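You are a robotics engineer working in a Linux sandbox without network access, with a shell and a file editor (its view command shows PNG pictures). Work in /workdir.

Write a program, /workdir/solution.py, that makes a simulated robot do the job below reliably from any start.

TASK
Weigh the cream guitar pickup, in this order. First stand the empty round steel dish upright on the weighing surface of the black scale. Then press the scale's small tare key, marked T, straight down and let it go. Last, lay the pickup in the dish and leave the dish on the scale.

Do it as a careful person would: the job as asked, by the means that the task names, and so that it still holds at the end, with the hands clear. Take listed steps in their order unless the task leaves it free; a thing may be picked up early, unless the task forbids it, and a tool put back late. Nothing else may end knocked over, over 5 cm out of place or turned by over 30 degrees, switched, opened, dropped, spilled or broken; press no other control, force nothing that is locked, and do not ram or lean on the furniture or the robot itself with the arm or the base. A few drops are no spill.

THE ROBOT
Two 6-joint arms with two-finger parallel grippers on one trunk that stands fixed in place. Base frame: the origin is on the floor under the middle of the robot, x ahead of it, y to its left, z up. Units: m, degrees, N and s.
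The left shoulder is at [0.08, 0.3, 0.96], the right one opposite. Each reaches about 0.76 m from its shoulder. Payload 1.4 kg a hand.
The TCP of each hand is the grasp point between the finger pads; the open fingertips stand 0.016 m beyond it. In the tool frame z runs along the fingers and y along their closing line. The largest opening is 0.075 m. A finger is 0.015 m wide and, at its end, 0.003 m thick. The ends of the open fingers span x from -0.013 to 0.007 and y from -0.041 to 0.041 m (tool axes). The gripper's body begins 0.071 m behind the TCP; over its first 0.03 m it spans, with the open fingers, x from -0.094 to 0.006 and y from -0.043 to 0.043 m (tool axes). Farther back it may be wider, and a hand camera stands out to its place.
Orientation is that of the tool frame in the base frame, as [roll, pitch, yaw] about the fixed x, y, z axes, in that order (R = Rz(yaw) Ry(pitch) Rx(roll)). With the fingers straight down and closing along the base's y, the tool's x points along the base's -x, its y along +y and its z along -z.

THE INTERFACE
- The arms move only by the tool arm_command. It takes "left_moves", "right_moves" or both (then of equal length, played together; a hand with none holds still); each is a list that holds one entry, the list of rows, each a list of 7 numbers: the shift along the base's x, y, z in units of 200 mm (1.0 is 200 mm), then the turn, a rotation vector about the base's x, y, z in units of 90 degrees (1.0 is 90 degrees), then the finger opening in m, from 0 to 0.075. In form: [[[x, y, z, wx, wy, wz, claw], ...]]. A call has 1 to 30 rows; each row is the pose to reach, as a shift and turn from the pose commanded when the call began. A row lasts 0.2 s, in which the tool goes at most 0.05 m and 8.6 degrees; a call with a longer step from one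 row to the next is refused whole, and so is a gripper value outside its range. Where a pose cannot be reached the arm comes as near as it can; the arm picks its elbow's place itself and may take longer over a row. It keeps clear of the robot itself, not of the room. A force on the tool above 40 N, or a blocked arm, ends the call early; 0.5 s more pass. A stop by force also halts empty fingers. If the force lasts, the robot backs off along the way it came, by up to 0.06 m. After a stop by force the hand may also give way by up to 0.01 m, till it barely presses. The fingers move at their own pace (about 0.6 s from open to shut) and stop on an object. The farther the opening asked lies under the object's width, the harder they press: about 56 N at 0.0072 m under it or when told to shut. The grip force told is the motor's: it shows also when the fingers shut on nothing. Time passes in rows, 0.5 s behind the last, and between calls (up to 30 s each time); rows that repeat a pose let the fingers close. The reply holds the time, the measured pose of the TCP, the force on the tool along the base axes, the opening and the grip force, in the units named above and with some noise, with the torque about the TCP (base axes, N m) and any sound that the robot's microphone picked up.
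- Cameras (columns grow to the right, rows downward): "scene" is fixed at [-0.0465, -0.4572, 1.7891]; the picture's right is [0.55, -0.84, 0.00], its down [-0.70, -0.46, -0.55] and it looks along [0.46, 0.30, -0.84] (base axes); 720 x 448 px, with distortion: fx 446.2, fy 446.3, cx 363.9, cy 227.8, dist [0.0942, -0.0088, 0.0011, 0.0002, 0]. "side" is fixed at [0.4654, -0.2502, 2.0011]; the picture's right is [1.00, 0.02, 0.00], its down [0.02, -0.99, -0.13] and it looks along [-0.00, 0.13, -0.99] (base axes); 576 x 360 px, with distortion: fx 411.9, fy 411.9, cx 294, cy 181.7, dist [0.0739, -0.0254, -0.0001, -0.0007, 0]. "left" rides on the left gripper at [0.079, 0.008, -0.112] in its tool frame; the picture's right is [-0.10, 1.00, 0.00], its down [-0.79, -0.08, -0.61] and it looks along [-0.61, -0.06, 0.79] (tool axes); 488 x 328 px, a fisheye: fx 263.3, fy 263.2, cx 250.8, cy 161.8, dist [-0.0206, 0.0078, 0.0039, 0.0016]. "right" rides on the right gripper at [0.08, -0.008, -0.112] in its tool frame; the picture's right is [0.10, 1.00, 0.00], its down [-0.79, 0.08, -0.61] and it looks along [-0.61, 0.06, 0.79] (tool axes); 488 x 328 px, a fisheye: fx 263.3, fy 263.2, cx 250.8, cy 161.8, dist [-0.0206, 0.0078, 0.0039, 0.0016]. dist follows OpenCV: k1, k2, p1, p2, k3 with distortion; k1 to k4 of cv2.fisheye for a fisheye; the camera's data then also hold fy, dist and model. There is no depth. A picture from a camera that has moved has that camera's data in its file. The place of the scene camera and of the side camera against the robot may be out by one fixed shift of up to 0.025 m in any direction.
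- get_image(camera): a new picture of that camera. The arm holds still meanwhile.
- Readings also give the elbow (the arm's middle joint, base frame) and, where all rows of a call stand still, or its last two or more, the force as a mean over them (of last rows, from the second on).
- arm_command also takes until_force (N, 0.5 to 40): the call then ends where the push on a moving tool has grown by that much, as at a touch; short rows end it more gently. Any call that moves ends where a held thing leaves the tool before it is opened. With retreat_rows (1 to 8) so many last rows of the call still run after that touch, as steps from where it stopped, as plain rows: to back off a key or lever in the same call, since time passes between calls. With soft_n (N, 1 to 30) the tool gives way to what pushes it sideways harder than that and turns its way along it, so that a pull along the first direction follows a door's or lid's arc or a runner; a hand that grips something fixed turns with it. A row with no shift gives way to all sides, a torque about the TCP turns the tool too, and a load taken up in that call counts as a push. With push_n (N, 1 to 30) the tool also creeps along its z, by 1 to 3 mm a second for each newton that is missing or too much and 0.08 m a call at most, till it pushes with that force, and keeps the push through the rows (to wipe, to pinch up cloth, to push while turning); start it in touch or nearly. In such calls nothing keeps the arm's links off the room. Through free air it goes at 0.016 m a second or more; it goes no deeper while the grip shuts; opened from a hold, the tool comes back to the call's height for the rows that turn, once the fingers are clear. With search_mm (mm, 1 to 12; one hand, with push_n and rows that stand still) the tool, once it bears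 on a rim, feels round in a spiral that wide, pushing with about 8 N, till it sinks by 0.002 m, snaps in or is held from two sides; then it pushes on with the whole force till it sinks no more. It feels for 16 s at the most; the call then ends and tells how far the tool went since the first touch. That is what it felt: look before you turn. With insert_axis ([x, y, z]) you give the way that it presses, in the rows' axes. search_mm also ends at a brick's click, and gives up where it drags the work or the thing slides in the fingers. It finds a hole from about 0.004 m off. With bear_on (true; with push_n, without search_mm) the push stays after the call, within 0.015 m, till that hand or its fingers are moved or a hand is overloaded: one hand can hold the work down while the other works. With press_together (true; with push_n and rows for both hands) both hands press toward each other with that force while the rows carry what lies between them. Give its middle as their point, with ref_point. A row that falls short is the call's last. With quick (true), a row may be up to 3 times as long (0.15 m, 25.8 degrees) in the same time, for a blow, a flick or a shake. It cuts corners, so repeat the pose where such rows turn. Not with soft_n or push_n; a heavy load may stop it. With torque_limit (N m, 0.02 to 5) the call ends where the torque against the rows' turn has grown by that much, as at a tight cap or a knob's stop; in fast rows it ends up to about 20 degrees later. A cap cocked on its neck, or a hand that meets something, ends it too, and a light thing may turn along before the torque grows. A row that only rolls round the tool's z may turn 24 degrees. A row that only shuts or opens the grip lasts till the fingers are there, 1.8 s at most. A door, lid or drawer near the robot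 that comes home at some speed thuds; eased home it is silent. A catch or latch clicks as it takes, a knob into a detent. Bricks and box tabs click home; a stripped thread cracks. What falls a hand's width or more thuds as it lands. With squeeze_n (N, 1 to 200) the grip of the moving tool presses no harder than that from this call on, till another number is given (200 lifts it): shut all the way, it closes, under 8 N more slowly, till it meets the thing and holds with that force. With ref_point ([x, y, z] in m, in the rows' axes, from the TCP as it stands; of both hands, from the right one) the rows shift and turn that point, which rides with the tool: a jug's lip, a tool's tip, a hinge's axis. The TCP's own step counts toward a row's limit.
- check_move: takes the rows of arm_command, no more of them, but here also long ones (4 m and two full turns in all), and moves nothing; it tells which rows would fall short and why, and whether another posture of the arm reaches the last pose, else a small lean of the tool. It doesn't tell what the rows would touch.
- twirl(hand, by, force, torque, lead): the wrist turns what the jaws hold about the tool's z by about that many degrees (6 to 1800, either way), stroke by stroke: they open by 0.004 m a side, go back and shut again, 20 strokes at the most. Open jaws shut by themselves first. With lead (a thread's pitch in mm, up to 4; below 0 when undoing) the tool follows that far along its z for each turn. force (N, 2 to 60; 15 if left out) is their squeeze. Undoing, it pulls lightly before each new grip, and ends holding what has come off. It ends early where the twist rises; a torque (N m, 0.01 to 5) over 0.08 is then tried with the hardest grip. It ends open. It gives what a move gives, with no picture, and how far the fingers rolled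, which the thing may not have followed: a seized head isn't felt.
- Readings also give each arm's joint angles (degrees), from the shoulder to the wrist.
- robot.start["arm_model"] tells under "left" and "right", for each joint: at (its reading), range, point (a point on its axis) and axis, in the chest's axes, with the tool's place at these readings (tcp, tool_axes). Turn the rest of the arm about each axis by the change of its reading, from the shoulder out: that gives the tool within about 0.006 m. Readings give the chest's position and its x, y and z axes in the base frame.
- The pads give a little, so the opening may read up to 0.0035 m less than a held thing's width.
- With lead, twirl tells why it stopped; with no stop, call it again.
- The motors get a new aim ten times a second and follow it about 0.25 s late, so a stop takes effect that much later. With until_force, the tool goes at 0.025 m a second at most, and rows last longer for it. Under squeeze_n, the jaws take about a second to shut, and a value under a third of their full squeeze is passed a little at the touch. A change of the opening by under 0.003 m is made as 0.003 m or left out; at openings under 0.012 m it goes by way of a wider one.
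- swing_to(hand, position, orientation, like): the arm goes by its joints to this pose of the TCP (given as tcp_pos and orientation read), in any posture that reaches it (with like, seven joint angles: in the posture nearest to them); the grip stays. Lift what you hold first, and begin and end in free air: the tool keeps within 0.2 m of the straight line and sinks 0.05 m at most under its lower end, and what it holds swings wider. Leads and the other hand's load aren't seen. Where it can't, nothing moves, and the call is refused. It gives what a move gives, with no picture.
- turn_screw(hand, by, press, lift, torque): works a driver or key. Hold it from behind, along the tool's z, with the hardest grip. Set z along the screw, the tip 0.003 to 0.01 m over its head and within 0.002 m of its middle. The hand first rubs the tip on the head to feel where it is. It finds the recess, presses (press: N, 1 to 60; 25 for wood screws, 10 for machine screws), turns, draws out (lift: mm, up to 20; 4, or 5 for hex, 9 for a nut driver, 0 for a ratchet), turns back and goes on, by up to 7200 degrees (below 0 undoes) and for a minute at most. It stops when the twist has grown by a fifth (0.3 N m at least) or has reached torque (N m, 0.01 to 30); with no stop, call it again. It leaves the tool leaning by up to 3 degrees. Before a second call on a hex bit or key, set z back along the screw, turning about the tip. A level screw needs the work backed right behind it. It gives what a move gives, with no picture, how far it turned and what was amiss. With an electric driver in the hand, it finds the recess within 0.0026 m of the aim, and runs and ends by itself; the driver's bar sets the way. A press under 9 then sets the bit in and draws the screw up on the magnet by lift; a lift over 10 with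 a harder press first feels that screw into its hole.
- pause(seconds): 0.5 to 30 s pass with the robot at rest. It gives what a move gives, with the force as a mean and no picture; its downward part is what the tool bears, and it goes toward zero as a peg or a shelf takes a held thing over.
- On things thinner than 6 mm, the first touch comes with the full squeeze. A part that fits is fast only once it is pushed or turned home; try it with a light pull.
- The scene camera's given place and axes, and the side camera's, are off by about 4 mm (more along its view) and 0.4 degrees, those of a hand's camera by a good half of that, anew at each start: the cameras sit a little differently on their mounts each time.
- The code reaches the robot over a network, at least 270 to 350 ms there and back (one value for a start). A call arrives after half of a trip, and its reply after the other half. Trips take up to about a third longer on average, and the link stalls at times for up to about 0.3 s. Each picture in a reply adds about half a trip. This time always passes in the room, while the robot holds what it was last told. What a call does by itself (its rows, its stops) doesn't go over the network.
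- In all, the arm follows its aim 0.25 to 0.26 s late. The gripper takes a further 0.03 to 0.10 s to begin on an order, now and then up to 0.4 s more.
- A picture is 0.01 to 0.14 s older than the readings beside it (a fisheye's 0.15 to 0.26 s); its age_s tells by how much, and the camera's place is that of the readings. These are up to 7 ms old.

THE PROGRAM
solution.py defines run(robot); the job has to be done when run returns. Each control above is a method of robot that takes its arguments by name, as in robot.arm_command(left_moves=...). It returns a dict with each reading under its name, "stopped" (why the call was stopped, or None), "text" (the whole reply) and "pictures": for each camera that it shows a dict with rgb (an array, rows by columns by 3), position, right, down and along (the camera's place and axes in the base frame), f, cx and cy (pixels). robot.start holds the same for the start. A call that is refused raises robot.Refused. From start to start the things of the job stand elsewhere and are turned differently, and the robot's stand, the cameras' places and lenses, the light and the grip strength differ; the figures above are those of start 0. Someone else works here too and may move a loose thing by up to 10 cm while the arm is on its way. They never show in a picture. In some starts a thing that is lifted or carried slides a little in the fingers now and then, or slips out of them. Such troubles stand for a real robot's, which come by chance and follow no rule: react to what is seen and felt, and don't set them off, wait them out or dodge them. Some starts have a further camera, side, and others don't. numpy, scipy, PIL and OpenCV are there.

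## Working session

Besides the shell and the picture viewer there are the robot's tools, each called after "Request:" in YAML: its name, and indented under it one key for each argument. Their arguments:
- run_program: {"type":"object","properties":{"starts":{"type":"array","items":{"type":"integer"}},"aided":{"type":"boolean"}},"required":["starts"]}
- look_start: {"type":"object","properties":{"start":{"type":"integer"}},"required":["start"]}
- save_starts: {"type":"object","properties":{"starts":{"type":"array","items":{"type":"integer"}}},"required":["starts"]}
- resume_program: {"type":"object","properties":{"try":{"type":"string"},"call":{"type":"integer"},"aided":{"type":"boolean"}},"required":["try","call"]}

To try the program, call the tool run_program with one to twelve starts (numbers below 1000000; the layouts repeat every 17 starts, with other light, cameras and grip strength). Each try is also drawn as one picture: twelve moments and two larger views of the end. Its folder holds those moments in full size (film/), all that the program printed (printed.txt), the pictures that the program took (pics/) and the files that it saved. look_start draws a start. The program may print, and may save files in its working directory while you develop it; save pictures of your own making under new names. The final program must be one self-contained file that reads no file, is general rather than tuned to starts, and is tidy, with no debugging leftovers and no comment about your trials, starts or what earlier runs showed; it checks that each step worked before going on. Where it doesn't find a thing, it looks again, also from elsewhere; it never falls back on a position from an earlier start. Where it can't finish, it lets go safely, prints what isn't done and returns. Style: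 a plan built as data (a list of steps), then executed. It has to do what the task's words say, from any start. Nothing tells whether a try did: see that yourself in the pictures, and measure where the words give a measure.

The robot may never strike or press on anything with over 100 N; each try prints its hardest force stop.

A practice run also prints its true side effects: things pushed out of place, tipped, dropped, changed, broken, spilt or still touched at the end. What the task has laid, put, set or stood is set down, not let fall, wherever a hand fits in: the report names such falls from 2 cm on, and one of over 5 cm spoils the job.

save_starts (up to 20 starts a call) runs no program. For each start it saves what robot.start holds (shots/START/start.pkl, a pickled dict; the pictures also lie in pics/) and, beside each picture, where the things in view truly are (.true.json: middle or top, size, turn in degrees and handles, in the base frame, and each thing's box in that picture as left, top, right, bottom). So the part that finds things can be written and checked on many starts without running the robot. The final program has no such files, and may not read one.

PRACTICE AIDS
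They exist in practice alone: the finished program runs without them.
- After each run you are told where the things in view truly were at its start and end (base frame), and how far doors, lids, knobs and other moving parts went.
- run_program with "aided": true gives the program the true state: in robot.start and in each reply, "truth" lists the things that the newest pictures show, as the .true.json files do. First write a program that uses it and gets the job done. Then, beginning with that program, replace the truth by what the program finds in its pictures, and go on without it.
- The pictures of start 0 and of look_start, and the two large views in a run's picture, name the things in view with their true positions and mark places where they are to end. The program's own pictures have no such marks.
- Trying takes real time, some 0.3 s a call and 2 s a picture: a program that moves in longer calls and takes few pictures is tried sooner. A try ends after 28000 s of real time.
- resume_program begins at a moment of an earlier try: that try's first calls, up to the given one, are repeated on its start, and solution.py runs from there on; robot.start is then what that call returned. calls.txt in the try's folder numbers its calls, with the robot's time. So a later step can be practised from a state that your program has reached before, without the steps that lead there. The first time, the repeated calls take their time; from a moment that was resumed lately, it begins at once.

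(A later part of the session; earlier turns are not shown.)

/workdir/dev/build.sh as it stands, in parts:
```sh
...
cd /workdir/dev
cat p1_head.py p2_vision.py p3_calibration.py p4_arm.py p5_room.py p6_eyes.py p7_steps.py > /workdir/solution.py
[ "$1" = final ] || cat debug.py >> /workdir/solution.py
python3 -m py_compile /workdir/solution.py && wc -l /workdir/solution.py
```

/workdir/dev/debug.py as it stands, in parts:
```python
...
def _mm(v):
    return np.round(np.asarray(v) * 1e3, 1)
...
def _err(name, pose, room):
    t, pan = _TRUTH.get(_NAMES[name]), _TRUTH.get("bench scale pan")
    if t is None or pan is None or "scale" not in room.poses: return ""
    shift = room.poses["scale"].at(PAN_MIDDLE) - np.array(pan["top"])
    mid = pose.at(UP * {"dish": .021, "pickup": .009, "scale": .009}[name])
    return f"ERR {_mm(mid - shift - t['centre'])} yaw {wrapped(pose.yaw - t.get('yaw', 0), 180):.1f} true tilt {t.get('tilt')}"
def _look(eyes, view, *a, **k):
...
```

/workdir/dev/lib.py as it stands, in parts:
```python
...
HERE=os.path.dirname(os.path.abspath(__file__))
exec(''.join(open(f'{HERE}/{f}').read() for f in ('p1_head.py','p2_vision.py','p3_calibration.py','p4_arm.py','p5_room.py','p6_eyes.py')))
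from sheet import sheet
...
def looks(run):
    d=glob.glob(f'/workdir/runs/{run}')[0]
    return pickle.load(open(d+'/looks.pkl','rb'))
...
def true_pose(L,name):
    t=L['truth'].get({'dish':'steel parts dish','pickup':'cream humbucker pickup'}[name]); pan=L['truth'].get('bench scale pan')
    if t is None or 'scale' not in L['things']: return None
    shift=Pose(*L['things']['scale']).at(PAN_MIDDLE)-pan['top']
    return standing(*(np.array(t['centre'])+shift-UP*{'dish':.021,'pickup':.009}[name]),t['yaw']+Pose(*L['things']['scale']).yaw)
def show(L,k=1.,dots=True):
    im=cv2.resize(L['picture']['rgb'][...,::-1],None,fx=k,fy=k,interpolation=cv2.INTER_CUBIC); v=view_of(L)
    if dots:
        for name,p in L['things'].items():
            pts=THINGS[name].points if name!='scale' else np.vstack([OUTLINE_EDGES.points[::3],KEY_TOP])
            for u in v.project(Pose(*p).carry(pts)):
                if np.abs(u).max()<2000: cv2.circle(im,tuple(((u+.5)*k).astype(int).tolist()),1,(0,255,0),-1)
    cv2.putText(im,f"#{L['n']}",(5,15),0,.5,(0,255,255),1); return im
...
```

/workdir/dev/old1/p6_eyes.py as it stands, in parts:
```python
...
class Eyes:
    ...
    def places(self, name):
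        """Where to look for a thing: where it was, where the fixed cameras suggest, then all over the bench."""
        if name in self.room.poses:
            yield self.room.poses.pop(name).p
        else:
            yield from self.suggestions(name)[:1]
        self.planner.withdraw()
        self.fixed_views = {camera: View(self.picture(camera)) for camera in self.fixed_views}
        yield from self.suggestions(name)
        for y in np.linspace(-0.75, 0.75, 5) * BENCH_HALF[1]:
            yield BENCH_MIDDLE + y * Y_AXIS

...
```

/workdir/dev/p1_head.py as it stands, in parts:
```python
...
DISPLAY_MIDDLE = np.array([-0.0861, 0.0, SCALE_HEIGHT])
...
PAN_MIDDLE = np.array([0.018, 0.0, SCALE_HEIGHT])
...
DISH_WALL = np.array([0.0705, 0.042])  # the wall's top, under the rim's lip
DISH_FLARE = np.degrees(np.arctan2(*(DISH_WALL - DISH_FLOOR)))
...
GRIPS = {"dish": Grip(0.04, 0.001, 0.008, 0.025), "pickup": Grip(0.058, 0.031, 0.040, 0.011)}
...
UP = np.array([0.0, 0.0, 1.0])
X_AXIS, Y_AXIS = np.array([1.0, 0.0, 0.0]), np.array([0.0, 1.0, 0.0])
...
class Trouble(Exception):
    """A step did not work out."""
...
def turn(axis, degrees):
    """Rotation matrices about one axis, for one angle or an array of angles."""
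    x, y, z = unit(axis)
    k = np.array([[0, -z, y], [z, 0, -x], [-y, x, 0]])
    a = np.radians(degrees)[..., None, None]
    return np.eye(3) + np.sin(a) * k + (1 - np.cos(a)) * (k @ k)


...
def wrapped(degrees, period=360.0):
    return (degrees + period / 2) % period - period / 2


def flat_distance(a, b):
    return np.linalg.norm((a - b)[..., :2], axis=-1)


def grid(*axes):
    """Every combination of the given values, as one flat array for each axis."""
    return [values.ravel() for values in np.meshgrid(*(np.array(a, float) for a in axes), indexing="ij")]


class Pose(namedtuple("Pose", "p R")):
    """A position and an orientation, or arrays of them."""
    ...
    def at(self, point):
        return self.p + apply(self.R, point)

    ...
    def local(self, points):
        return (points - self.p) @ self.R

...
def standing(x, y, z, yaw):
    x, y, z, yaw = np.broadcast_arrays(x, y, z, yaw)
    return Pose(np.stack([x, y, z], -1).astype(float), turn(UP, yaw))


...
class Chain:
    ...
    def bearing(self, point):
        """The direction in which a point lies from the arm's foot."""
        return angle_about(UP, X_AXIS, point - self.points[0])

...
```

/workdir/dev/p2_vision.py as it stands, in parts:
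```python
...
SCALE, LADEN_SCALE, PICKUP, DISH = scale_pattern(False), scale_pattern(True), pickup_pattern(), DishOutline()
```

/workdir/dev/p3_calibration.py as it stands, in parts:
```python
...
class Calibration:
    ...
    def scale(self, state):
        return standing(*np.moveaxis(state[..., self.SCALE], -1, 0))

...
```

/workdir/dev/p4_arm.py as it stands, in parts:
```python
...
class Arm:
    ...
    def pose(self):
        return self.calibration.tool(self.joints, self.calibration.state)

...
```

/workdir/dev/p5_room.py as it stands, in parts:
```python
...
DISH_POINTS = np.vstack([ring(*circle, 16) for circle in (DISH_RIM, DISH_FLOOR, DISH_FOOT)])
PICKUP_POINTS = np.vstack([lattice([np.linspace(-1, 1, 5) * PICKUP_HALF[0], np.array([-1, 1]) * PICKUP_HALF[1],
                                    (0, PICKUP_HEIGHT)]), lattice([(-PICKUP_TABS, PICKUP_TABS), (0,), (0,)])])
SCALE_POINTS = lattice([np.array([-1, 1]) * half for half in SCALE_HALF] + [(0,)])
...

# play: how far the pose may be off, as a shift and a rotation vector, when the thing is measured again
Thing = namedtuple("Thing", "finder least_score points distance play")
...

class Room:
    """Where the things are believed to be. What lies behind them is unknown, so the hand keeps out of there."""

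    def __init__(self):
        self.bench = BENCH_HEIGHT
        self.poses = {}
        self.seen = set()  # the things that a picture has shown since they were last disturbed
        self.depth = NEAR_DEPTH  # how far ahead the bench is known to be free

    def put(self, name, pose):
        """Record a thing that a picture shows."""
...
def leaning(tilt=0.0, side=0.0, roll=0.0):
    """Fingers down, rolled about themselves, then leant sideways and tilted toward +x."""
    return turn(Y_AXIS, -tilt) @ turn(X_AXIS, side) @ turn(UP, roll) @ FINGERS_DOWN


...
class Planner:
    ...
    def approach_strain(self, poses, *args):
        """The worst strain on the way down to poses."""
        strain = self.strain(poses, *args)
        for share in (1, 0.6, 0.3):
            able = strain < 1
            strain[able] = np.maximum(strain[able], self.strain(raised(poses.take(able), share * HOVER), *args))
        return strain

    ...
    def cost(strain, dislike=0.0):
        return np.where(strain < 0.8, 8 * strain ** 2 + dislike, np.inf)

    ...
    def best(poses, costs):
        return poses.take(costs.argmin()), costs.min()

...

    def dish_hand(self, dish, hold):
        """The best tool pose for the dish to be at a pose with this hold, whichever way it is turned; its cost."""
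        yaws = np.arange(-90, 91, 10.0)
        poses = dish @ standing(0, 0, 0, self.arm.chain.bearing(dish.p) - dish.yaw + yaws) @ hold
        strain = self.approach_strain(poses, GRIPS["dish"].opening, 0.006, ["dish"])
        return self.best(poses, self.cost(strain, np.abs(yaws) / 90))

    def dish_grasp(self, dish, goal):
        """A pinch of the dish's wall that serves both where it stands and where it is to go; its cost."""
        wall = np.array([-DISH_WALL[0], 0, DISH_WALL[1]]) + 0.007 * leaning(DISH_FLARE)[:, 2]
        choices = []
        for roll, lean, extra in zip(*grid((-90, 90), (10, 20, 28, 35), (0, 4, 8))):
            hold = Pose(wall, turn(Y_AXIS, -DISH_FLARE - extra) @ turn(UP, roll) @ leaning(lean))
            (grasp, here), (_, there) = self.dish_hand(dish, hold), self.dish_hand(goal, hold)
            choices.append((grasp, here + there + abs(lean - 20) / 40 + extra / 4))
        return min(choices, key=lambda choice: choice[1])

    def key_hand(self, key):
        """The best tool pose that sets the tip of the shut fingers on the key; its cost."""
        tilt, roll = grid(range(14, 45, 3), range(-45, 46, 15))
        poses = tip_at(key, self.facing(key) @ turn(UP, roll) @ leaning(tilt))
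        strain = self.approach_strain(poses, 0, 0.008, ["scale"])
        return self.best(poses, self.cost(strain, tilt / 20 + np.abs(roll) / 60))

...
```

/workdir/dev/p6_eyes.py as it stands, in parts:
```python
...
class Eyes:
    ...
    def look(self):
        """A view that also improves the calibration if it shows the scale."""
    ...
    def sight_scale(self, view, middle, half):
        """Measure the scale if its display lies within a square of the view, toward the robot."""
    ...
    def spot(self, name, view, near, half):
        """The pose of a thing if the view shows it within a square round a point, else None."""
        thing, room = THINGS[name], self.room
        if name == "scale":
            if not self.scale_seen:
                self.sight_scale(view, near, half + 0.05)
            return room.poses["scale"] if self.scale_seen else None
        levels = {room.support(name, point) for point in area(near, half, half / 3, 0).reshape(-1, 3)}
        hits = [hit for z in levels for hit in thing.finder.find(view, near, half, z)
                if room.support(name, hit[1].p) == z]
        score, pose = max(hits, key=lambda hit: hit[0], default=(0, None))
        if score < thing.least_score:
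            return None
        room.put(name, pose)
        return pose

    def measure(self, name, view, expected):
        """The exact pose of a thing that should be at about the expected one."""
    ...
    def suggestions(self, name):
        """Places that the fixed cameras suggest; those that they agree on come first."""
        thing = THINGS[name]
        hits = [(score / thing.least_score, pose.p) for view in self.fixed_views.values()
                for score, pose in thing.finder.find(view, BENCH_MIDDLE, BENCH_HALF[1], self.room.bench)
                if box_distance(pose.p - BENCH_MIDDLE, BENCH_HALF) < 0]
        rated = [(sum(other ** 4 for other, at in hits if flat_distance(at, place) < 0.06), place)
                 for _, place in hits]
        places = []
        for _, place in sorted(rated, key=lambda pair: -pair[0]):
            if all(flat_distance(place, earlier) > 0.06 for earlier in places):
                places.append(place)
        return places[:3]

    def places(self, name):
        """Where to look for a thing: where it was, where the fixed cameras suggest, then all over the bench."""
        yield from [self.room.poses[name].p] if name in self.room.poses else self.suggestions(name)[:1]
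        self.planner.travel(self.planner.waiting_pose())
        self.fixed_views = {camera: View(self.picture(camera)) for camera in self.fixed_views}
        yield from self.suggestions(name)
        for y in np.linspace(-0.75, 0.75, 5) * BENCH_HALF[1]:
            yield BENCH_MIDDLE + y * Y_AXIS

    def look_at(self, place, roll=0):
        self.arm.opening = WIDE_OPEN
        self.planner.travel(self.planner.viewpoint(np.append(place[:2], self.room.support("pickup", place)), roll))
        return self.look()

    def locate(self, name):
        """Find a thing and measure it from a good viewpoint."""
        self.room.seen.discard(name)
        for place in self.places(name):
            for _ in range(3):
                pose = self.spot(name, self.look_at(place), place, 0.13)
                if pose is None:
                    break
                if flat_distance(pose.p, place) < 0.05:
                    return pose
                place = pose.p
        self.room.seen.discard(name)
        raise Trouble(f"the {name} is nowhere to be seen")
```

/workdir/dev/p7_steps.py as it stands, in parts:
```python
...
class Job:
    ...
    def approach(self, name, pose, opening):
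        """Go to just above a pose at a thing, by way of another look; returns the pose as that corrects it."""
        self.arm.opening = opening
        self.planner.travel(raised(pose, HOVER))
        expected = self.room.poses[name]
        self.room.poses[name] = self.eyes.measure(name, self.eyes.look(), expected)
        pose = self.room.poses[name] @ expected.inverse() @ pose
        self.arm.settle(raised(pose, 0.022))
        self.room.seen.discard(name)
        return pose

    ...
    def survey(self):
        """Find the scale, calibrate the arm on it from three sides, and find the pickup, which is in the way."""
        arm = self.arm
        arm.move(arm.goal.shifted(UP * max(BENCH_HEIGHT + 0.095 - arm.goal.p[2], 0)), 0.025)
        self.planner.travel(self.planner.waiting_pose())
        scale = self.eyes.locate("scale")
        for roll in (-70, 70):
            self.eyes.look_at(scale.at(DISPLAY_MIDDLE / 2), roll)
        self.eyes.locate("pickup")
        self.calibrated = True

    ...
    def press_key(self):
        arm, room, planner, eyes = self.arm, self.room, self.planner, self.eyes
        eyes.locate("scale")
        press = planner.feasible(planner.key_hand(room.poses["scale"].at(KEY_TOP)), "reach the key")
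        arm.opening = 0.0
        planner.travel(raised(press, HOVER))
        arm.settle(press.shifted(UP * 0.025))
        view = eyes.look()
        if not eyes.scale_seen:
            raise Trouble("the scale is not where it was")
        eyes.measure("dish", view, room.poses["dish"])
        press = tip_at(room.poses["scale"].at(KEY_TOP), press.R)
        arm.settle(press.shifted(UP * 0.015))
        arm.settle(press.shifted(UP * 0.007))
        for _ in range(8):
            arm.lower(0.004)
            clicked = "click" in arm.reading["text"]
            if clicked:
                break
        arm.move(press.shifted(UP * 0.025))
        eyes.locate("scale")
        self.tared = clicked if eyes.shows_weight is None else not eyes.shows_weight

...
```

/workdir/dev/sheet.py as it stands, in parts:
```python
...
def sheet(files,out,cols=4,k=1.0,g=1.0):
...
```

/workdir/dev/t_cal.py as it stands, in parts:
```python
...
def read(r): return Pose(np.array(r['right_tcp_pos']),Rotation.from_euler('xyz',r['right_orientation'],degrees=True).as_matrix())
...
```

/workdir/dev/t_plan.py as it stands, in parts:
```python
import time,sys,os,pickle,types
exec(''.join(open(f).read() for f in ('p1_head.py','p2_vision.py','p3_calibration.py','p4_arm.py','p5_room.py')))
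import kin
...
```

```bash
cd /workdir/dev; python3 - <<'E'
def sub(f,*pairs):
    s=open(f).read()
    for a,b in pairs:
        assert s.count(a)==1,(f,a,s.count(a))
        s=s.replace(a,b)
    open(f,'w').write(s)
open('ed.py','w').write('''def sub(f,*pairs):
    s=open(f).read()
    for a,b in pairs:
        assert s.count(a)==1,(f,a,s.count(a))
        s=s.replace(a,b)
    open(f,'w').write(s)
def cut(f,a,b,new):
    s=open(f).read(); i=s.index(a); j=s.index(b,i) if b else len(s)
    open(f,'w').write(s[:i]+new+s[j:])
''')
from ed import *
cut('p5_room.py','# play: how far','\n\nclass Room','''# mark: the point to look at; play: how far its pose may be off, as a shift and a rotation vector, at a second look
Thing = namedtuple("Thing", "finder least_score points distance mark play")
THINGS = {
    "scale": Thing(SCALE, 0.6, SCALE_POINTS, scale_distance, 0.6 * DISPLAY_MIDDLE, None),
    "dish": Thing(DISH, 0.36, DISH_POINTS, dish_distance, np.zeros(3), np.array([0.004, 0.004, 0.004, 3, 3, 0])),
    "pickup": Thing(PICKUP, 0.7, PICKUP_POINTS, pickup_distance, np.zeros(3), np.array([0.004, 0.004, 0.002, 0, 0, 3])),
}
''')
cut('p5_room.py','    def dish_hand','    def key_hand','''    def dish_hand(self, dish, hold):
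        """The best tool pose for the dish to be at a pose with this hold, turned any way and tipped a bit; its cost."""
        yaw, tip = grid(range(-90, 91, 10), (0, 4, 8, 12))
        tipped = Pose(hold.p, turn(Y_AXIS, -tip) @ hold.R)
        poses = dish @ standing(0, 0, 0, self.arm.chain.bearing(dish.p) - dish.yaw + yaw) @ tipped
        strain = self.approach_strain(poses, GRIPS["dish"].opening, 0.006, ["dish"])
        return self.best(poses, self.cost(strain, np.abs(yaw) / 90 + (tip / 6) ** 2))

    def dish_grasp(self, dish, goal):
        """A pinch of the dish's wall that serves both where it stands and where it is to go; its cost."""
        wall = np.array([-DISH_WALL[0], 0, DISH_WALL[1]]) + 0.007 * leaning(DISH_FLARE)[:, 2]
        choices = []
        for roll, lean in zip(*grid((-90, 90), (10, 20, 28, 35, 42))):
            hold = Pose(wall, turn(Y_AXIS, -DISH_FLARE) @ turn(UP, roll) @ leaning(lean))
            (grasp, here), (_, there) = self.dish_hand(dish, hold), self.dish_hand(goal, hold)
            choices.append((grasp, here + there + abs(lean - 20) / 40))
        return min(choices, key=lambda choice: choice[1])

''')
sub('p6_eyes.py',
 ('self.sight_scale(view, near, half + 0.05)','self.sight_scale(view, near, half + 0.03)'),
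 ('hits = [(score / thing.least_score, pose.p) for view','hits = [(score / thing.least_score, pose.at(thing.mark)) for view'),
 ('''        yield from [self.room.poses[name].p] if name in self.room.poses else self.suggestions(name)[:1]
''','''        if name in self.room.poses:
            yield self.room.poses[name].at(THINGS[name].mark)
        else:
            yield from self.suggestions(name)[:1]
'''),
 ('''                if flat_distance(pose.p, place) < 0.05:
                    return pose
                place = pose.p
''','''                aimed, place = place, pose.at(THINGS[name].mark)
                if flat_distance(aimed, place) < 0.05:
                    return pose
'''))
sub('p7_steps.py',
 ('''        view = eyes.look()
        if not eyes.scale_seen:
            raise Trouble("the scale is not where it was")
        eyes.measure("dish", view, room.poses["dish"])
''','''        eyes.look()
        if not eyes.scale_seen:
            raise Trouble("the scale is not where it was")
'''),
 ('self.eyes.look_at(scale.at(DISPLAY_MIDDLE / 2), roll)','self.eyes.look_at(scale.at(THINGS["scale"].mark), roll)'))
sub('debug.py',('''    shift = room.poses["scale"].at(PAN_MIDDLE) - np.array(pan["top"])
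''',''),('''f"ERR {_mm(mid - shift - t['centre'])} yaw {wrapped(pose.yaw - t.get('yaw', 0), 180):.1f}''','''f"ERR {_mm(room.poses['scale'].local(mid) - PAN_MIDDLE + pan['top'] - t['centre'])} yaw {wrapped(pose.yaw - room.poses['scale'].yaw - t.get('yaw', 0), 180):.1f}'''))
sub('lib.py',('''    shift=Pose(*L['things']['scale']).at(PAN_MIDDLE)-pan['top']
    return standing(*(np.array(t['centre'])+shift-UP*{'dish':.021,'pickup':.009}[name]),''','''    return standing(*Pose(*L['things']['scale']).at(np.array(t['centre'])+PAN_MIDDLE-pan['top']-UP*{'dish':.021,'pickup':.009}[name]),'''))
E
./build.sh; python3 t_plan.py | cut -c1-75 | grep dish
```

```text
1390 /workdir/solution.py
 0 dish c0.9 f 14 s-42 r 106 sp12 -> f 36 s-27 r  58 sp 9 | key f 26 s -0 r
 1 dish c0.9 f 21 s-32 r  84 sp12 -> f 34 s-16 r  47 sp 8 | key f 26 s  0 r
 2 dish c0.0 f 14 s-20 r  92 sp20 -> f 14 s-20 r  92 sp11 | key f 14 s  0 r
 3 dish c0.9 f 14 s-42 r 104 sp14 -> f 36 s-27 r  58 sp10 | key f 26 s  0 r
 4 dish c0.1 f 14 s-20 r  92 sp13 -> f 18 s-17 r  79 sp10 | key f 17 s -0 r
 5 dish c0.8 f 14 s-35 r 100 sp18 -> f 34 s-16 r  47 sp 8 | key f 26 s  0 r
 6 dish c0.9 f 21 s-32 r  84 sp13 -> f 34 s-16 r  47 sp 8 | key f 26 s  0 r
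 7 dish c0.4 f 14 s-28 r  97 sp21 -> f 24 s-21 r  69 sp10 | key f 20 s  0 r
 8 dish c0.5 f 24 s-21 r  69 sp 9 -> f 19 s-25 r  82 sp10 | key f 17 s -0 r
 9 dish c0.4 f 14 s-28 r  97 sp21 -> f 24 s-21 r  69 sp11 | key f 17 s -0 r
10 dish c0.1 f 14 s-20 r  92 sp15 -> f 18 s-17 r  79 sp11 | key f 14 s  0 r
11 dish c0.8 f 14 s-35 r 100 sp18 -> f 34 s-16 r  47 sp 8 | key f 26 s  0 r
12 dish c1.0 f 23 s-38 r  87 sp15 -> f 36 s-27 r  58 sp 9 | key f 26 s  0 r
13 dish c0.9 f 21 s-32 r  84 sp13 -> f 34 s-16 r  47 sp 8 | key f 26 s  0 r
14 dish c0.6 f 24 s-21 r  69 sp10 -> f 24 s-21 r  69 sp10 | key f 20 s  0 r
15 dish c0.9 f 21 s-32 r  84 sp13 -> f 34 s-16 r  47 sp 8 | key f 26 s  0 r
16 dish c1.4 f 14 s-42 r 105 sp13 -> f 42 s-19 r  48 sp 8 | key f 32 s  0 r
```

Request:
run_program:
  starts: [14,16,6]
  aided: true

```text
start 14: the program ran to its end; ended at 217 s after 98 calls; force stops 0; side effects: none; picture: runs/011_start14/film.png
truly, at the start (base frame, m): steel parts dish middle [0.628, -0.487, 0.921], turned 10.0 degrees; bench scale pan top [0.608, -0.062, 0.918], turned -90.0 degrees; bench scale tare button middle [0.504, -0.117, 0.919], slid to -0.0 (shut 0.0, open 0.002); cream humbucker pickup middle [0.628, -0.232, 0.909], turned -87.0 degrees; parts dish top [0.628, -0.487, 0.914], turned 10.0 degrees; bench scale middle [0.59, -0.062, 0.909], turned -90.0 degrees
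truly, at the end (base frame, m): steel parts dish middle [0.598, -0.07, 0.939], turned 62.0 degrees; bench scale pan top [0.608, -0.062, 0.918], turned -90.0 degrees; bench scale tare button middle [0.504, -0.117, 0.919], slid to -0.0 (shut 0.0, open 0.002); cream humbucker pickup middle [0.601, -0.067, 0.941], turned -155.0 degrees; parts dish top [0.598, -0.07, 0.932], turned 62.0 degrees; bench scale middle [0.59, -0.062, 0.909], turned -90.0 degrees; amber control knob middle [0.795, -0.362, 0.993], turned -180.0 degrees; potentiometer middle [0.794, -0.362, 1.073], turned 180.0 degrees; black control knob middle [0.794, -0.265, 0.993], turned -180.0 degrees; potentiometer middle [0.794, -0.265, 1.073], turned 180.0 degrees; third second parts cabinet drawer middle [0.813, -0.361, 1.002], slid to 0.0 (shut 0.0, open 0.125); second second parts cabinet drawer middle [0.813, -0.361, 1.075], slid to 0.0 (shut 0.0, open 0.125); third left parts cabinet drawer middle [0.813, -0.264, 1.002], slid to 0.0 (shut 0.0, open 0.125); bottom second parts cabinet drawer middle [0.813, -0.361, 0.929], slid to 0.0 (shut 0.0, open 0.125); second left parts cabinet drawer middle [0.813, -0.264, 1.075], slid to 0.0 (shut 0.0, open 0.125); third third parts cabinet drawer middle [0.813, -0.458, 1.002], slid to 0.0 (shut 0.0, open 0.125)
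truly, parts that move: bench scale tare button slides from 0 (shut) to 2 (open) mm: -0 at the start, -0 to 0.7 on the way, -0 at the end; third second parts cabinet drawer slides from 0 (shut) to 125 (open) mm: 0 at the start, 0 to 0 on the way, 0 at the end; second second parts cabinet drawer slides from 0 (shut) to 125 (open) mm: 0 at the start, 0 to 0 on the way, 0 at the end; third left parts cabinet drawer slides from 0 (shut) to 125 (open) mm: 0 at the start, 0 to 0 on the way, 0 at the end; bottom second parts cabinet drawer slides from 0 (shut) to 125 (open) mm: 0 at the start, 0 to 0 on the way, 0 at the end; second left parts cabinet drawer slides from 0 (shut) to 125 (open) mm: 0 at the start, 0 to 0 on the way, 0 at the end; third third parts cabinet drawer slides from 0 (shut) to 125 (open) mm: 0 at the start, 0 to 0 on the way, 0 at the end; bottom left parts cabinet drawer slides from 0 (shut) to 125 (open) mm: 0 at the start, 0 to 0 on the way, 0 at the end
Done: the pickup lies in the dish on the tared scale.

start 16: the program ran to its end; ended at 277 s after 144 calls; force stops 0; side effects: none; picture: runs/011_start16/film.png
truly, at the start (base frame, m): steel parts dish middle [0.57, -0.362, 0.921], turned -96.0 degrees; bench scale pan top [0.664, -0.02, 0.918], turned -90.0 degrees; bench scale tare button middle [0.56, -0.075, 0.919], slid to -0.0 (shut 0.0, open 0.002); cream humbucker pickup middle [0.693, -0.285, 0.909], turned 90.0 degrees; parts dish top [0.57, -0.362, 0.914], turned -96.0 degrees; bench scale middle [0.646, -0.02, 0.909], turned -90.0 degrees
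truly, at the end (base frame, m): steel parts dish middle [0.651, -0.027, 0.939], turned -16.0 degrees; bench scale pan top [0.664, -0.02, 0.918], turned -90.0 degrees; bench scale tare button middle [0.56, -0.075, 0.919], slid to -0.0 (shut 0.0, open 0.002); cream humbucker pickup middle [0.693, -0.285, 0.909], turned 90.0 degrees; parts dish top [0.651, -0.027, 0.932], turned -16.0 degrees; bench scale middle [0.646, -0.02, 0.909], turned -90.0 degrees; third second parts cabinet drawer middle [0.813, -0.361, 1.002], slid to 0.0 (shut 0.0, open 0.125); second second parts cabinet drawer middle [0.813, -0.361, 1.075], slid to 0.0 (shut 0.0, open 0.125); third left parts cabinet drawer middle [0.813, -0.264, 1.002], slid to 0.0 (shut 0.0, open 0.125); bottom second parts cabinet drawer middle [0.813, -0.361, 0.929], slid to 0.0 (shut 0.0, open 0.125); second left parts cabinet drawer middle [0.813, -0.264, 1.075], slid to 0.0 (shut 0.0, open 0.125); third third parts cabinet drawer middle [0.813, -0.458, 1.002], slid to 0.0 (shut 0.0, open 0.125); second third parts cabinet drawer middle [0.813, -0.458, 1.075], slid to 0.0 (shut 0.0, open 0.125); top second parts cabinet drawer middle [0.813, -0.361, 1.148], slid to 0.0 (shut 0.0, open 0.125); bottom left parts cabinet drawer middle [0.813, -0.264, 0.929], slid to 0.0 (shut 0.0, open 0.125); bottom third parts cabinet drawer middle [0.813, -0.458, 0.929], slid to 0.0 (shut 0.0, open 0.125)
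truly, parts that move: bench scale tare button slides from 0 (shut) to 2 (open) mm: -0 at the start, -0 to -0 on the way, -0 at the end; third second parts cabinet drawer slides from 0 (shut) to 125 (open) mm: 0 at the start, 0 to 0 on the way, 0 at the end; second second parts cabinet drawer slides from 0 (shut) to 125 (open) mm: 0 at the start, 0 to 0 on the way, 0 at the end; third left parts cabinet drawer slides from 0 (shut) to 125 (open) mm: 0 at the start, 0 to 0 on the way, 0 at the end; bottom second parts cabinet drawer slides from 0 (shut) to 125 (open) mm: 0 at the start, 0 to 0 on the way, 0 at the end; second left parts cabinet drawer slides from 0 (shut) to 125 (open) mm: 0 at the start, 0 to 0 on the way, 0 at the end; third third parts cabinet drawer slides from 0 (shut) to 125 (open) mm: 0 at the start, 0 to 0 on the way, 0 at the end; bottom left parts cabinet drawer slides from 0 (shut) to 125 (open) mm: 0 at the start, 0 to 0 on the way, 0 at the end
Trying to stand the dish on the scale: the dish is not where it was.
Trying to press the tare key: the scale is not where it was.
Trying to press the tare key: the scale is not where it was.
Trying to press the tare key: the scale is not where it was.
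Trying to press the tare key: the scale is not where it was.
Trying to press the tare key: the scale is not where it was.
Not done: press the tare key; lay the pickup in the dish

start 6: the program ran to its end; ended at 237 s after 116 calls; force stops 0; side effects: none; picture: runs/011_start6/film.png
truly, at the start (base frame, m): steel parts dish middle [0.628, -0.339, 0.921], turned -91.0 degrees; bench scale pan top [0.608, 0.014, 0.918], turned -90.0 degrees; bench scale tare button middle [0.504, -0.041, 0.919], slid to -0.0 (shut 0.0, open 0.002); cream humbucker pickup middle [0.692, -0.163, 0.909], turned -100.0 degrees; parts dish top [0.628, -0.339, 0.914], turned -91.0 degrees; bench scale middle [0.59, 0.014, 0.909], turned -90.0 degrees; bottom left parts cabinet drawer middle [0.813, -0.264, 0.929], slid to 0.0 (shut 0.0, open 0.125); bottom second parts cabinet drawer middle [0.813, -0.361, 0.929], slid to 0.0 (shut 0.0, open 0.125); third left parts cabinet drawer middle [0.813, -0.264, 1.002], slid to 0.0 (shut 0.0, open 0.125); third second parts cabinet drawer middle [0.813, -0.361, 1.002], slid to 0.0 (shut 0.0, open 0.125); right cupboard door middle [0.457, -0.425, 0.47], turned to 0.0 degrees (shut 0.0, open 105.0); tremolo spring middle [0.8, -0.482, 0.916], turned -171.0 degrees; spare bridge post middle [0.8, -0.459, 0.995], turned -171.0 degrees; tremolo spring middle [0.812, -0.458, 0.916], turned -180.0 degrees; bottom third parts cabinet drawer middle [0.813, -0.458, 0.929], slid to 0.0 (shut 0.0, open 0.125); spare bridge post middle [0.812, -0.435, 0.995], turned 180.0 degrees
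truly, at the end (base frame, m): steel parts dish middle [0.601, 0.009, 0.939], turned -30.0 degrees; bench scale pan top [0.608, 0.014, 0.918], turned -90.0 degrees; bench scale tare button middle [0.504, -0.041, 0.919], slid to -0.0 (shut 0.0, open 0.002); cream humbucker pickup middle [0.601, 0.011, 0.941], turned -149.0 degrees; parts dish top [0.601, 0.009, 0.932], turned -30.0 degrees; bench scale middle [0.59, 0.014, 0.909], turned -90.0 degrees; amber control knob middle [0.795, -0.362, 0.993], turned -180.0 degrees; third second parts cabinet drawer middle [0.813, -0.361, 1.002], slid to 0.0 (shut 0.0, open 0.125); second second parts cabinet drawer middle [0.813, -0.361, 1.075], slid to 0.0 (shut 0.0, open 0.125); third left parts cabinet drawer middle [0.813, -0.264, 1.002], slid to 0.0 (shut 0.0, open 0.125); bottom second parts cabinet drawer middle [0.813, -0.361, 0.929], slid to 0.0 (shut 0.0, open 0.125); third third parts cabinet drawer middle [0.813, -0.458, 1.002], slid to 0.0 (shut 0.0, open 0.125); second left parts cabinet drawer middle [0.813, -0.264, 1.075], slid to 0.0 (shut 0.0, open 0.125); second third parts cabinet drawer middle [0.813, -0.458, 1.075], slid to 0.0 (shut 0.0, open 0.125); top second parts cabinet drawer middle [0.813, -0.361, 1.148], slid to 0.0 (shut 0.0, open 0.125); bottom left parts cabinet drawer middle [0.813, -0.264, 0.929], slid to 0.0 (shut 0.0, open 0.125)
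truly, parts that move: bench scale tare button slides from 0 (shut) to 2 (open) mm: -0 at the start, -0 to 1 on the way, -0 at the end; bottom left parts cabinet drawer slides from 0 (shut) to 125 (open) mm: 0 at the start, 0 to 0 on the way, 0 at the end; bottom second parts cabinet drawer slides from 0 (shut) to 125 (open) mm: 0 at the start, 0 to 0 on the way, 0 at the end; third left parts cabinet drawer slides from 0 (shut) to 125 (open) mm: 0 at the start, 0 to 0 on the way, 0 at the end; third second parts cabinet drawer slides from 0 (shut) to 125 (open) mm: 0 at the start, 0 to 0 on the way, 0 at the end; right cupboard door turns from 0 (shut) to 105 (open) degrees: 0 at the start, 0 to 0 on the way, 0 at the end; bottom third parts cabinet drawer slides from 0 (shut) to 125 (open) mm: 0 at the start, 0 to 0 on the way, 0 at the end; second left parts cabinet drawer slides from 0 (shut) to 125 (open) mm: 0 at the start, 0 to 0 on the way, 0 at the end
Done: the pickup lies in the dish on the tared scale.
```

```bash
cd /workdir/runs; sed -n '/== press_key/,$p' 011_start6/dbg.txt | cut -c1-150 | sed -n 1,62p;  grep -v "^  #" 011_start16/dbg.txt | cut -c1-170 | sed -n 8,42p; cd ../dev; python3 - <<'E'
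from lib import *
a=looks('011_start16'); b=looks('011_start6')
print([L['n'] for L in a],[L['n'] for L in b])
sheet([show(L) for L in a[5:13]+b[12:20]],'/workdir/view/s.png',4)
E
```

```text
== press_key
  #39 t98 n3 g[ 472.3  -17.9 1029.6] e[1.8 2.  1.3] a0.3 F[3.7 1.2 0.7] gap 75.0/0   
LOOK #40 scale_seen True weight True q [-0.2 -0.4  0.9  1.6 -2.9 -1.5] scale [581.6  25.7 900.7] 0.3 slack [ 0.4 -0.6  0. ]
SPOT scale [581.6  25.7 900.7] 0.3 score 0.56 ERR [0. 0. 0.] yaw -90.0 true tilt 0
  #41 t101 n2 g[483.9 -37.1 988.2] e[-2.1  3.9  8.2] a0.8 F[1.  0.3 1.9] gap 0.0/38   
  #42 t103 n3 g[493.8 -31.1 963.2] e[-1.9  2.4  7. ] a0.4 F[-2.7 -0.9  1. ] gap 0.0/38   
  #43 t104 n1 g[493.8 -31.1 963.2] e[ 1.  -0.5 -1. ] a0.3 F[0.3 0.1 0.3] gap 0.0/39   
 settle 1.5 trim [-0.3 -0.   1.6 -1.4  0.   0. ] q [32.  42.4 51.5 58.  93.1  1.7]
LOOK #44 scale_seen True weight True q [-0.2 -0.4  0.9  1.6 -2.9 -1.5] scale [581.9  25.1 900.8] 0.2 slack [-0.   1.1  0.2]
  #45 t107 n1 g[493.9 -31.6 953.4] e[ 0.7 -0.5 -8.1] a0.8 F[5.9 4.2 2.4] gap 0.0/39   
  #46 t108 n1 g[493.9 -31.6 953.4] e[-0.2 -0.7 -7.4] a0.7 F[ 0.6  2.  -0.6] gap 0.0/39   
  #47 t110 n1 g[493.9 -31.6 953.4] e[-0.2 -0.1 -2.1] a0.3 F[5.6 4.  0.4] gap 0.0/39   
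  #48 t111 n1 g[493.9 -31.6 953.4] e[ 0.8 -0.4  2.5] a0.6 F[3.8 3.  1.2] gap 0.0/38   
  #49 t112 n1 g[493.9 -31.6 953.4] e[-0.5 -0.9  3. ] a0.4 F[-2.7 -0.2 -2.5] gap 0.0/38   
 settle 3.1 trim [-0.2 -0.9 -0.2  0.2 -0.4 -0.1] q [31.8 41.1 55.1 55.5 92.7  1.3]
  #50 t114 n1 g[493.9 -31.6 945.4] e[-0.4 -0.9  3.6] a0.2 F[4.8 3.2 1.8] gap 0.0/39   
  #51 t115 n1 g[493.9 -31.6 945.4] e[0.7 0.1 3.4] a0.5 F[2.3 1.8 0.9] gap 0.0/38   
  #52 t117 n1 g[493.9 -31.6 945.4] e[-0.2 -0.5 -0. ] a0.3 F[4.1 1.4 0.7] gap 0.0/38   
 settle 0.5 trim [ 0.  -0.2  0.2 -0.2  0.1  0.3] q [31.8 41.  57.7 53.1 92.9  1.6]
  #53 t118 n2 g[493.9 -31.6 941.4] e[0.1 0.1 1.8] a0.3 F[3.1 1.6 0.5] gap 0.0/39   
  #54 t120 n2 g[493.9 -31.6 937.4] e[ 0.2 -0.3  1.1] a0.3 F[5.5 3.9 2.3] gap 0.0/39   heard: click
  #55 t122 n3 g[493.9 -31.6 963.4] e[0.  0.6 4.7] a1.0 F[-6.4 -4.4 -2.9] gap 0.0/39   
  #56 t124 n3 g[ 472.1  -18.  1030.4] e[ 1.7 -2.1 -9.5] a1.2 F[ 1.5  0.4 -2.1] gap 75.0/0   
LOOK #57 scale_seen True weight False q [-0.2 -0.5  1.   1.6 -2.9 -1.4] scale [581.3  25.4 901.4] 0.1 slack [ 0.7 -1.   0.3]
SPOT scale [581.3  25.4 901.4] 0.1 score 0.60 ERR [0. 0. 0.] yaw -90.0 true tilt 0
== move_pickup
  #58 t128 n9 g[ 607.4 -182.2  998.8] e[-0.9  1.3  3.9] a0.3 F[-5.9 -0.7 -2.6] gap 75.0/0   
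LOOK #59 scale_seen False weight None q [-0.2 -0.5  1.   1.6 -2.9 -1.4] scale [581.3  25.4 901.4] 0.1 slack [0. 0. 0.]
SPOT pickup [ 686.9 -153.5  901.4] 80.7 score 0.78 ERR [ 3.2 -2.1  0. ] yaw 0.5 true tilt 0
GRASP cost inf
== slide_pickup
== approach
  #60 t132 n3 g[ 654.5 -161.1  984.1] e[-2.3 -3.8  4.2] a0.2 F[-7.9 -2.3 -2.6] gap 40.0/0   
LOOK #61 scale_seen False weight None q [-0.2 -0.5  1.   1.6 -2.9 -1.4] scale [581.3  25.4 901.4] 0.1 slack [0. 0. 0.]
MEASURE #61 pickup score 0.80 [ 684.8 -150.5  903.2] tilt 0.0 vs expected [-2.1  3.1  1.8] [ 0.   0.  -0.2] ERR [1.1 0.9 1.8] yaw 0.3 true tilt 0
  #62 t134 n3 g[ 664.  -155.3  958. ] e[-1.  -2.6  9.3] a0.9 F[-1.4 -0.8  1.3] gap 40.0/0   
  #63 t136 n1 g[ 664.  -155.3  958. ] e[ 0.4  0.1 -3.7] a0.4 F[-8.6 -2.  -2.5] gap 40.0/0   
  #64 t137 n1 g[ 664.  -155.3  958. ] e[ 1.3  0.4 -4.9] a0.3 F[4.1 1.1 0.9] gap 40.0/0   
  #65 t138 n1 g[ 664.  -155.3  958. ] e[-0.7 -0.8 -6. ] a0.8 F[-2.1 -1.3 -2.2] gap 40.0/0   
  #66 t140 n1 g[ 664.  -155.3  958. ] e[-0.4  0.3 -2.1] a0.5 F[-3.5 -2.  -2.9] gap 40.0/0   
 settle 2.1 trim [ 0.3 -0.2 -0.5  0.3  0.2  0.1] q [13.9 53.3 41.8 37.3 93.5  1.9]
  #67 t142 n2 g[ 669.8 -153.9  944. ] e[-2.1  0.5 12.4] a0.6 F[-8.  -2.5 -1.3] gap 40.0/0   
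  #68 t143 n1 g[ 669.8 -153.9  944. ] e[0.8 0.6 6.6] a0.9 F[ 0.1 -0.1  2.1] gap 40.0/0   
  #69 t144 n1 g[ 669.8 -153.9  944. ] e[-0.   1.2 -5. ] a0.1 F[-8.2 -1.8 -0.6] gap 40.0/0   
  #70 t146 n1 g[ 669.8 -153.9  944. ] e[-1.3  0.1 -4. ] a0.5 F[-7.6 -2.4 -1.9] gap 40.0/0   
  #71 t147 n1 g[ 669.8 -153.9  944. ] e[-0.4 -0.1  0.2] a0.2 F[-3.6 -0.5 -0.8] gap 40.0/0   
 settle 0.5 trim [ 0.   1.4 -2.2  1.2  0.  -0.1] q [13.7 54.7 42.1 35.3 93.2  1.8]
  #72 t150 n6 g[ 673.1 -153.2  916. ] e[13.1  3.3 21.1] a4.0 F[7.6 1.3 3.9] gap 40.0/0   
  #73 t157 n28 g[ 560.3 -151.6  914.6] e[15.   1.3  3.8] a2.2 F[4.  0.2 1. ] gap 39.9/0   
  #74 t160 n9 g[ 522.9 -151.1  914.1] e[9.5 0.4 3.4] a1.4 F[-0.6 -2.6 -0.3] gap 40.0/0   
  #75 t161 n1 g[ 532.4 -150.7  917.6] e[ 0.3 -0.4  0.5] a0.3 F[-3.  -1.4 -0.9] gap 40.0/0   
  #76 t163 n5 g[ 517.3 -135.1  967.6] e[ 0.9 -1.9 -8.2] a1.1 F[-1.7 -1.7 -2.5] gap 40.0/0   
  #77 t168 n15 g[ 500.2 -170.4 1000.7] e[-1.   0.9 -8.6] a1.2 F[-0.3  1.3 -2.1] gap 75.0/0   
LOOK #78 scale_seen True weight False q [-0.3 -0.7  1.1  1.7 -3.  -1.6] scale [580.1  24.8 902.3] 0.3 slack [-0.3  0.5 -0.3]
SPOT pickup [ 646.6 -139.8  902.3] 35.8 score 0.87 ERR [ 2.5 -0.9  0. ] yaw -0.6 true tilt 0
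  #79 t172 n4 g[ 591.7 -156.1  989.7] e[-2.9  0.1  3.5] a0.2 F[3.1 2.2 1.6] gap 75.0/0   
LOOK #80 scale_seen False weight None q [-0.3 -0.7  1.1  1.7 -3.  -1.6] scale [580.1  24.8 902.3] 0.3 slack [0. 0. 0.]
SPOT pickup [ 646.8 -141.2  902.3] 36.0 score 0.85 ERR [ 2.8 -2.3  0. ] yaw -0.3 true tilt 0
GRASP cost 1.6
== take
== approach
  #81 t176 n5 g[ 624.4 -157.5  971.3] e[-1.6 -0.2  6.2] a0.2 F[-1.4  0.7  0.7] gap 58.0/0   
== move_dish
LOOK #13 scale_seen False weight None q [-0.  -0.5  0.7  0.1 -1.4  1. ] scale [643.8 -11.9 901.6] 0.9 slack [0. 0. 0.]
SPOT dish [ 567.4 -357.4  901.6] 0.0 score 0.63 ERR [-5.8 -2.3  0. ] yaw -84.9 true tilt 0
== take
== approach
LOOK #15 scale_seen False weight None q [-0.  -0.5  0.7  0.1 -1.4  1. ] scale [643.8 -11.9 901.6] 0.9 slack [0. 0. 0.]
MEASURE #15 dish score 0.55 [ 571.2 -356.   899.1] tilt 0.9 vs expected [ 3.9  1.4 -2.5] [-0.5 -0.7  0. ] ERR [-2.2 -0.7 -2.5] yaw -84.9 true tilt 0
 settle 2.8 trim [-0.2 -0.7  0.1  0.3  0.5  0.1] q [  6.2  31.4  73.9  71.1 135.9 106.1]
 settle 1.6 trim [-0.1  0.5 -0.2  0.3  0.3  0. ] q [  5.   31.7  78.6  64.9 135.9 104.3]
 settle 3.6 trim [ 0.4 -0.7 -0.4 -1.6  0.6  0.1] q [  7.6  32.1  68.7  77.4 136.5 108. ]
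== move_dish TROUBLE the dish is not where it was
== recover
== set_down
 settle 7.7 trim [-1.9  2.6  1.3 -2.2  0.5  0.8] q [  5.9  30.8  75.8  68.5 135.5 105.5]
== let_go
== move_dish
LOOK #42 scale_seen False weight None q [-0.  -0.5  0.7  0.1 -1.4  1. ] scale [643.8 -11.9 901.6] 0.9 slack [0. 0. 0.]
SPOT dish [ 577.6 -346.2  901.6] 0.0 score 0.54 ERR [-5.4 -2.2  0. ] yaw -87.9 true tilt 0
== take
== approach
LOOK #44 scale_seen False weight None q [-0.  -0.5  0.7  0.1 -1.4  1. ] scale [643.8 -11.9 901.6] 0.9 slack [0. 0. 0.]
MEASURE #44 dish score 0.57 [ 577.7 -341.8  901.7] tilt 0.5 vs expected [0.1 4.5 0. ] [-0.5  0.2  0. ] ERR [-5.1  2.4  0. ] yaw -87.9 true tilt 0
 settle 0.7 trim [-0.1 -0.2  0.3 -0.1  0.6 -0.1] q [  7.7  34.5  68.7  74.6 135.6 106.1]
 settle 0.6 trim [-0.1 -0.2  0.3 -0.1  0.6 -0.1] q [  6.5  34.6  73.5  68.8 135.7 104.5]
 settle 3.5 trim [ 0.2 -0.5 -1.2 -1.2  1.3  1.2] q [  8.8  35.1  63.9  80.  135.6 107.6]
MEASURE #52 dish score 0.62 [ 583.6 -333.3  931.3] tilt 2.9 vs expected [ 8.5 -8.8 -9.2] [-0.3  2.7 -0. ] ERR [ 5.8 -5.2 -4.3] yaw -87.8 true tilt 4
 settle 1.2 trim [ 0.2 -0.4 -1.7 -2.5  0.   0.4] q [ 25.4  48.5  43.4  50.3 116.2  50.7]
MEASURE #56 dish score 0.61 [652.9 -17.3 938.7] tilt 0.5 vs expected [ 0.3 -0.7 -1. ] [ 0.4  0.2 -0. ] ERR [ 7.1  6.6 -1. ] yaw 81.6 true tilt 3
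== set_down
 settle 1.7 trim [ 0.2 -2.4 -1.3 -3.1  0.4  1. ] q [ 25.8  45.6  50.4  45.5 115.9  50.2]
== let_go
LOOK #68 scale_seen True weight None q [-0.1 -0.4  0.7 -0.1 -1.1  1.6] scale [645.7 -14.6 901.5] 0.1 slack [1.  0.7 0.2]
SPOT dish [642.8 -26.  919.5] 0.0 score 0.51 ERR [ 0.  -3.4  0. ] yaw 25.9 true tilt 0
== move_dish
LOOK #70 scale_seen False weight None q [-0.1 -0.4  0.7 -0.1 -1.1  1.6] scale [645.7 -14.6 901.5] 0.1 slack [0. 0. 0.]
[4, 6, 9, 11, 13, 15, 28, 42, 44, 52, 56, 68, 70, 72, 84, 88, 100, 102, 106, 110, 114, 118, 122, 126, 130, 134, 141] [4, 6, 9, 11, 13, 15, 24, 28, 38, 40, 44, 57, 59, 61, 78, 80, 82, 100, 113, 115]
```

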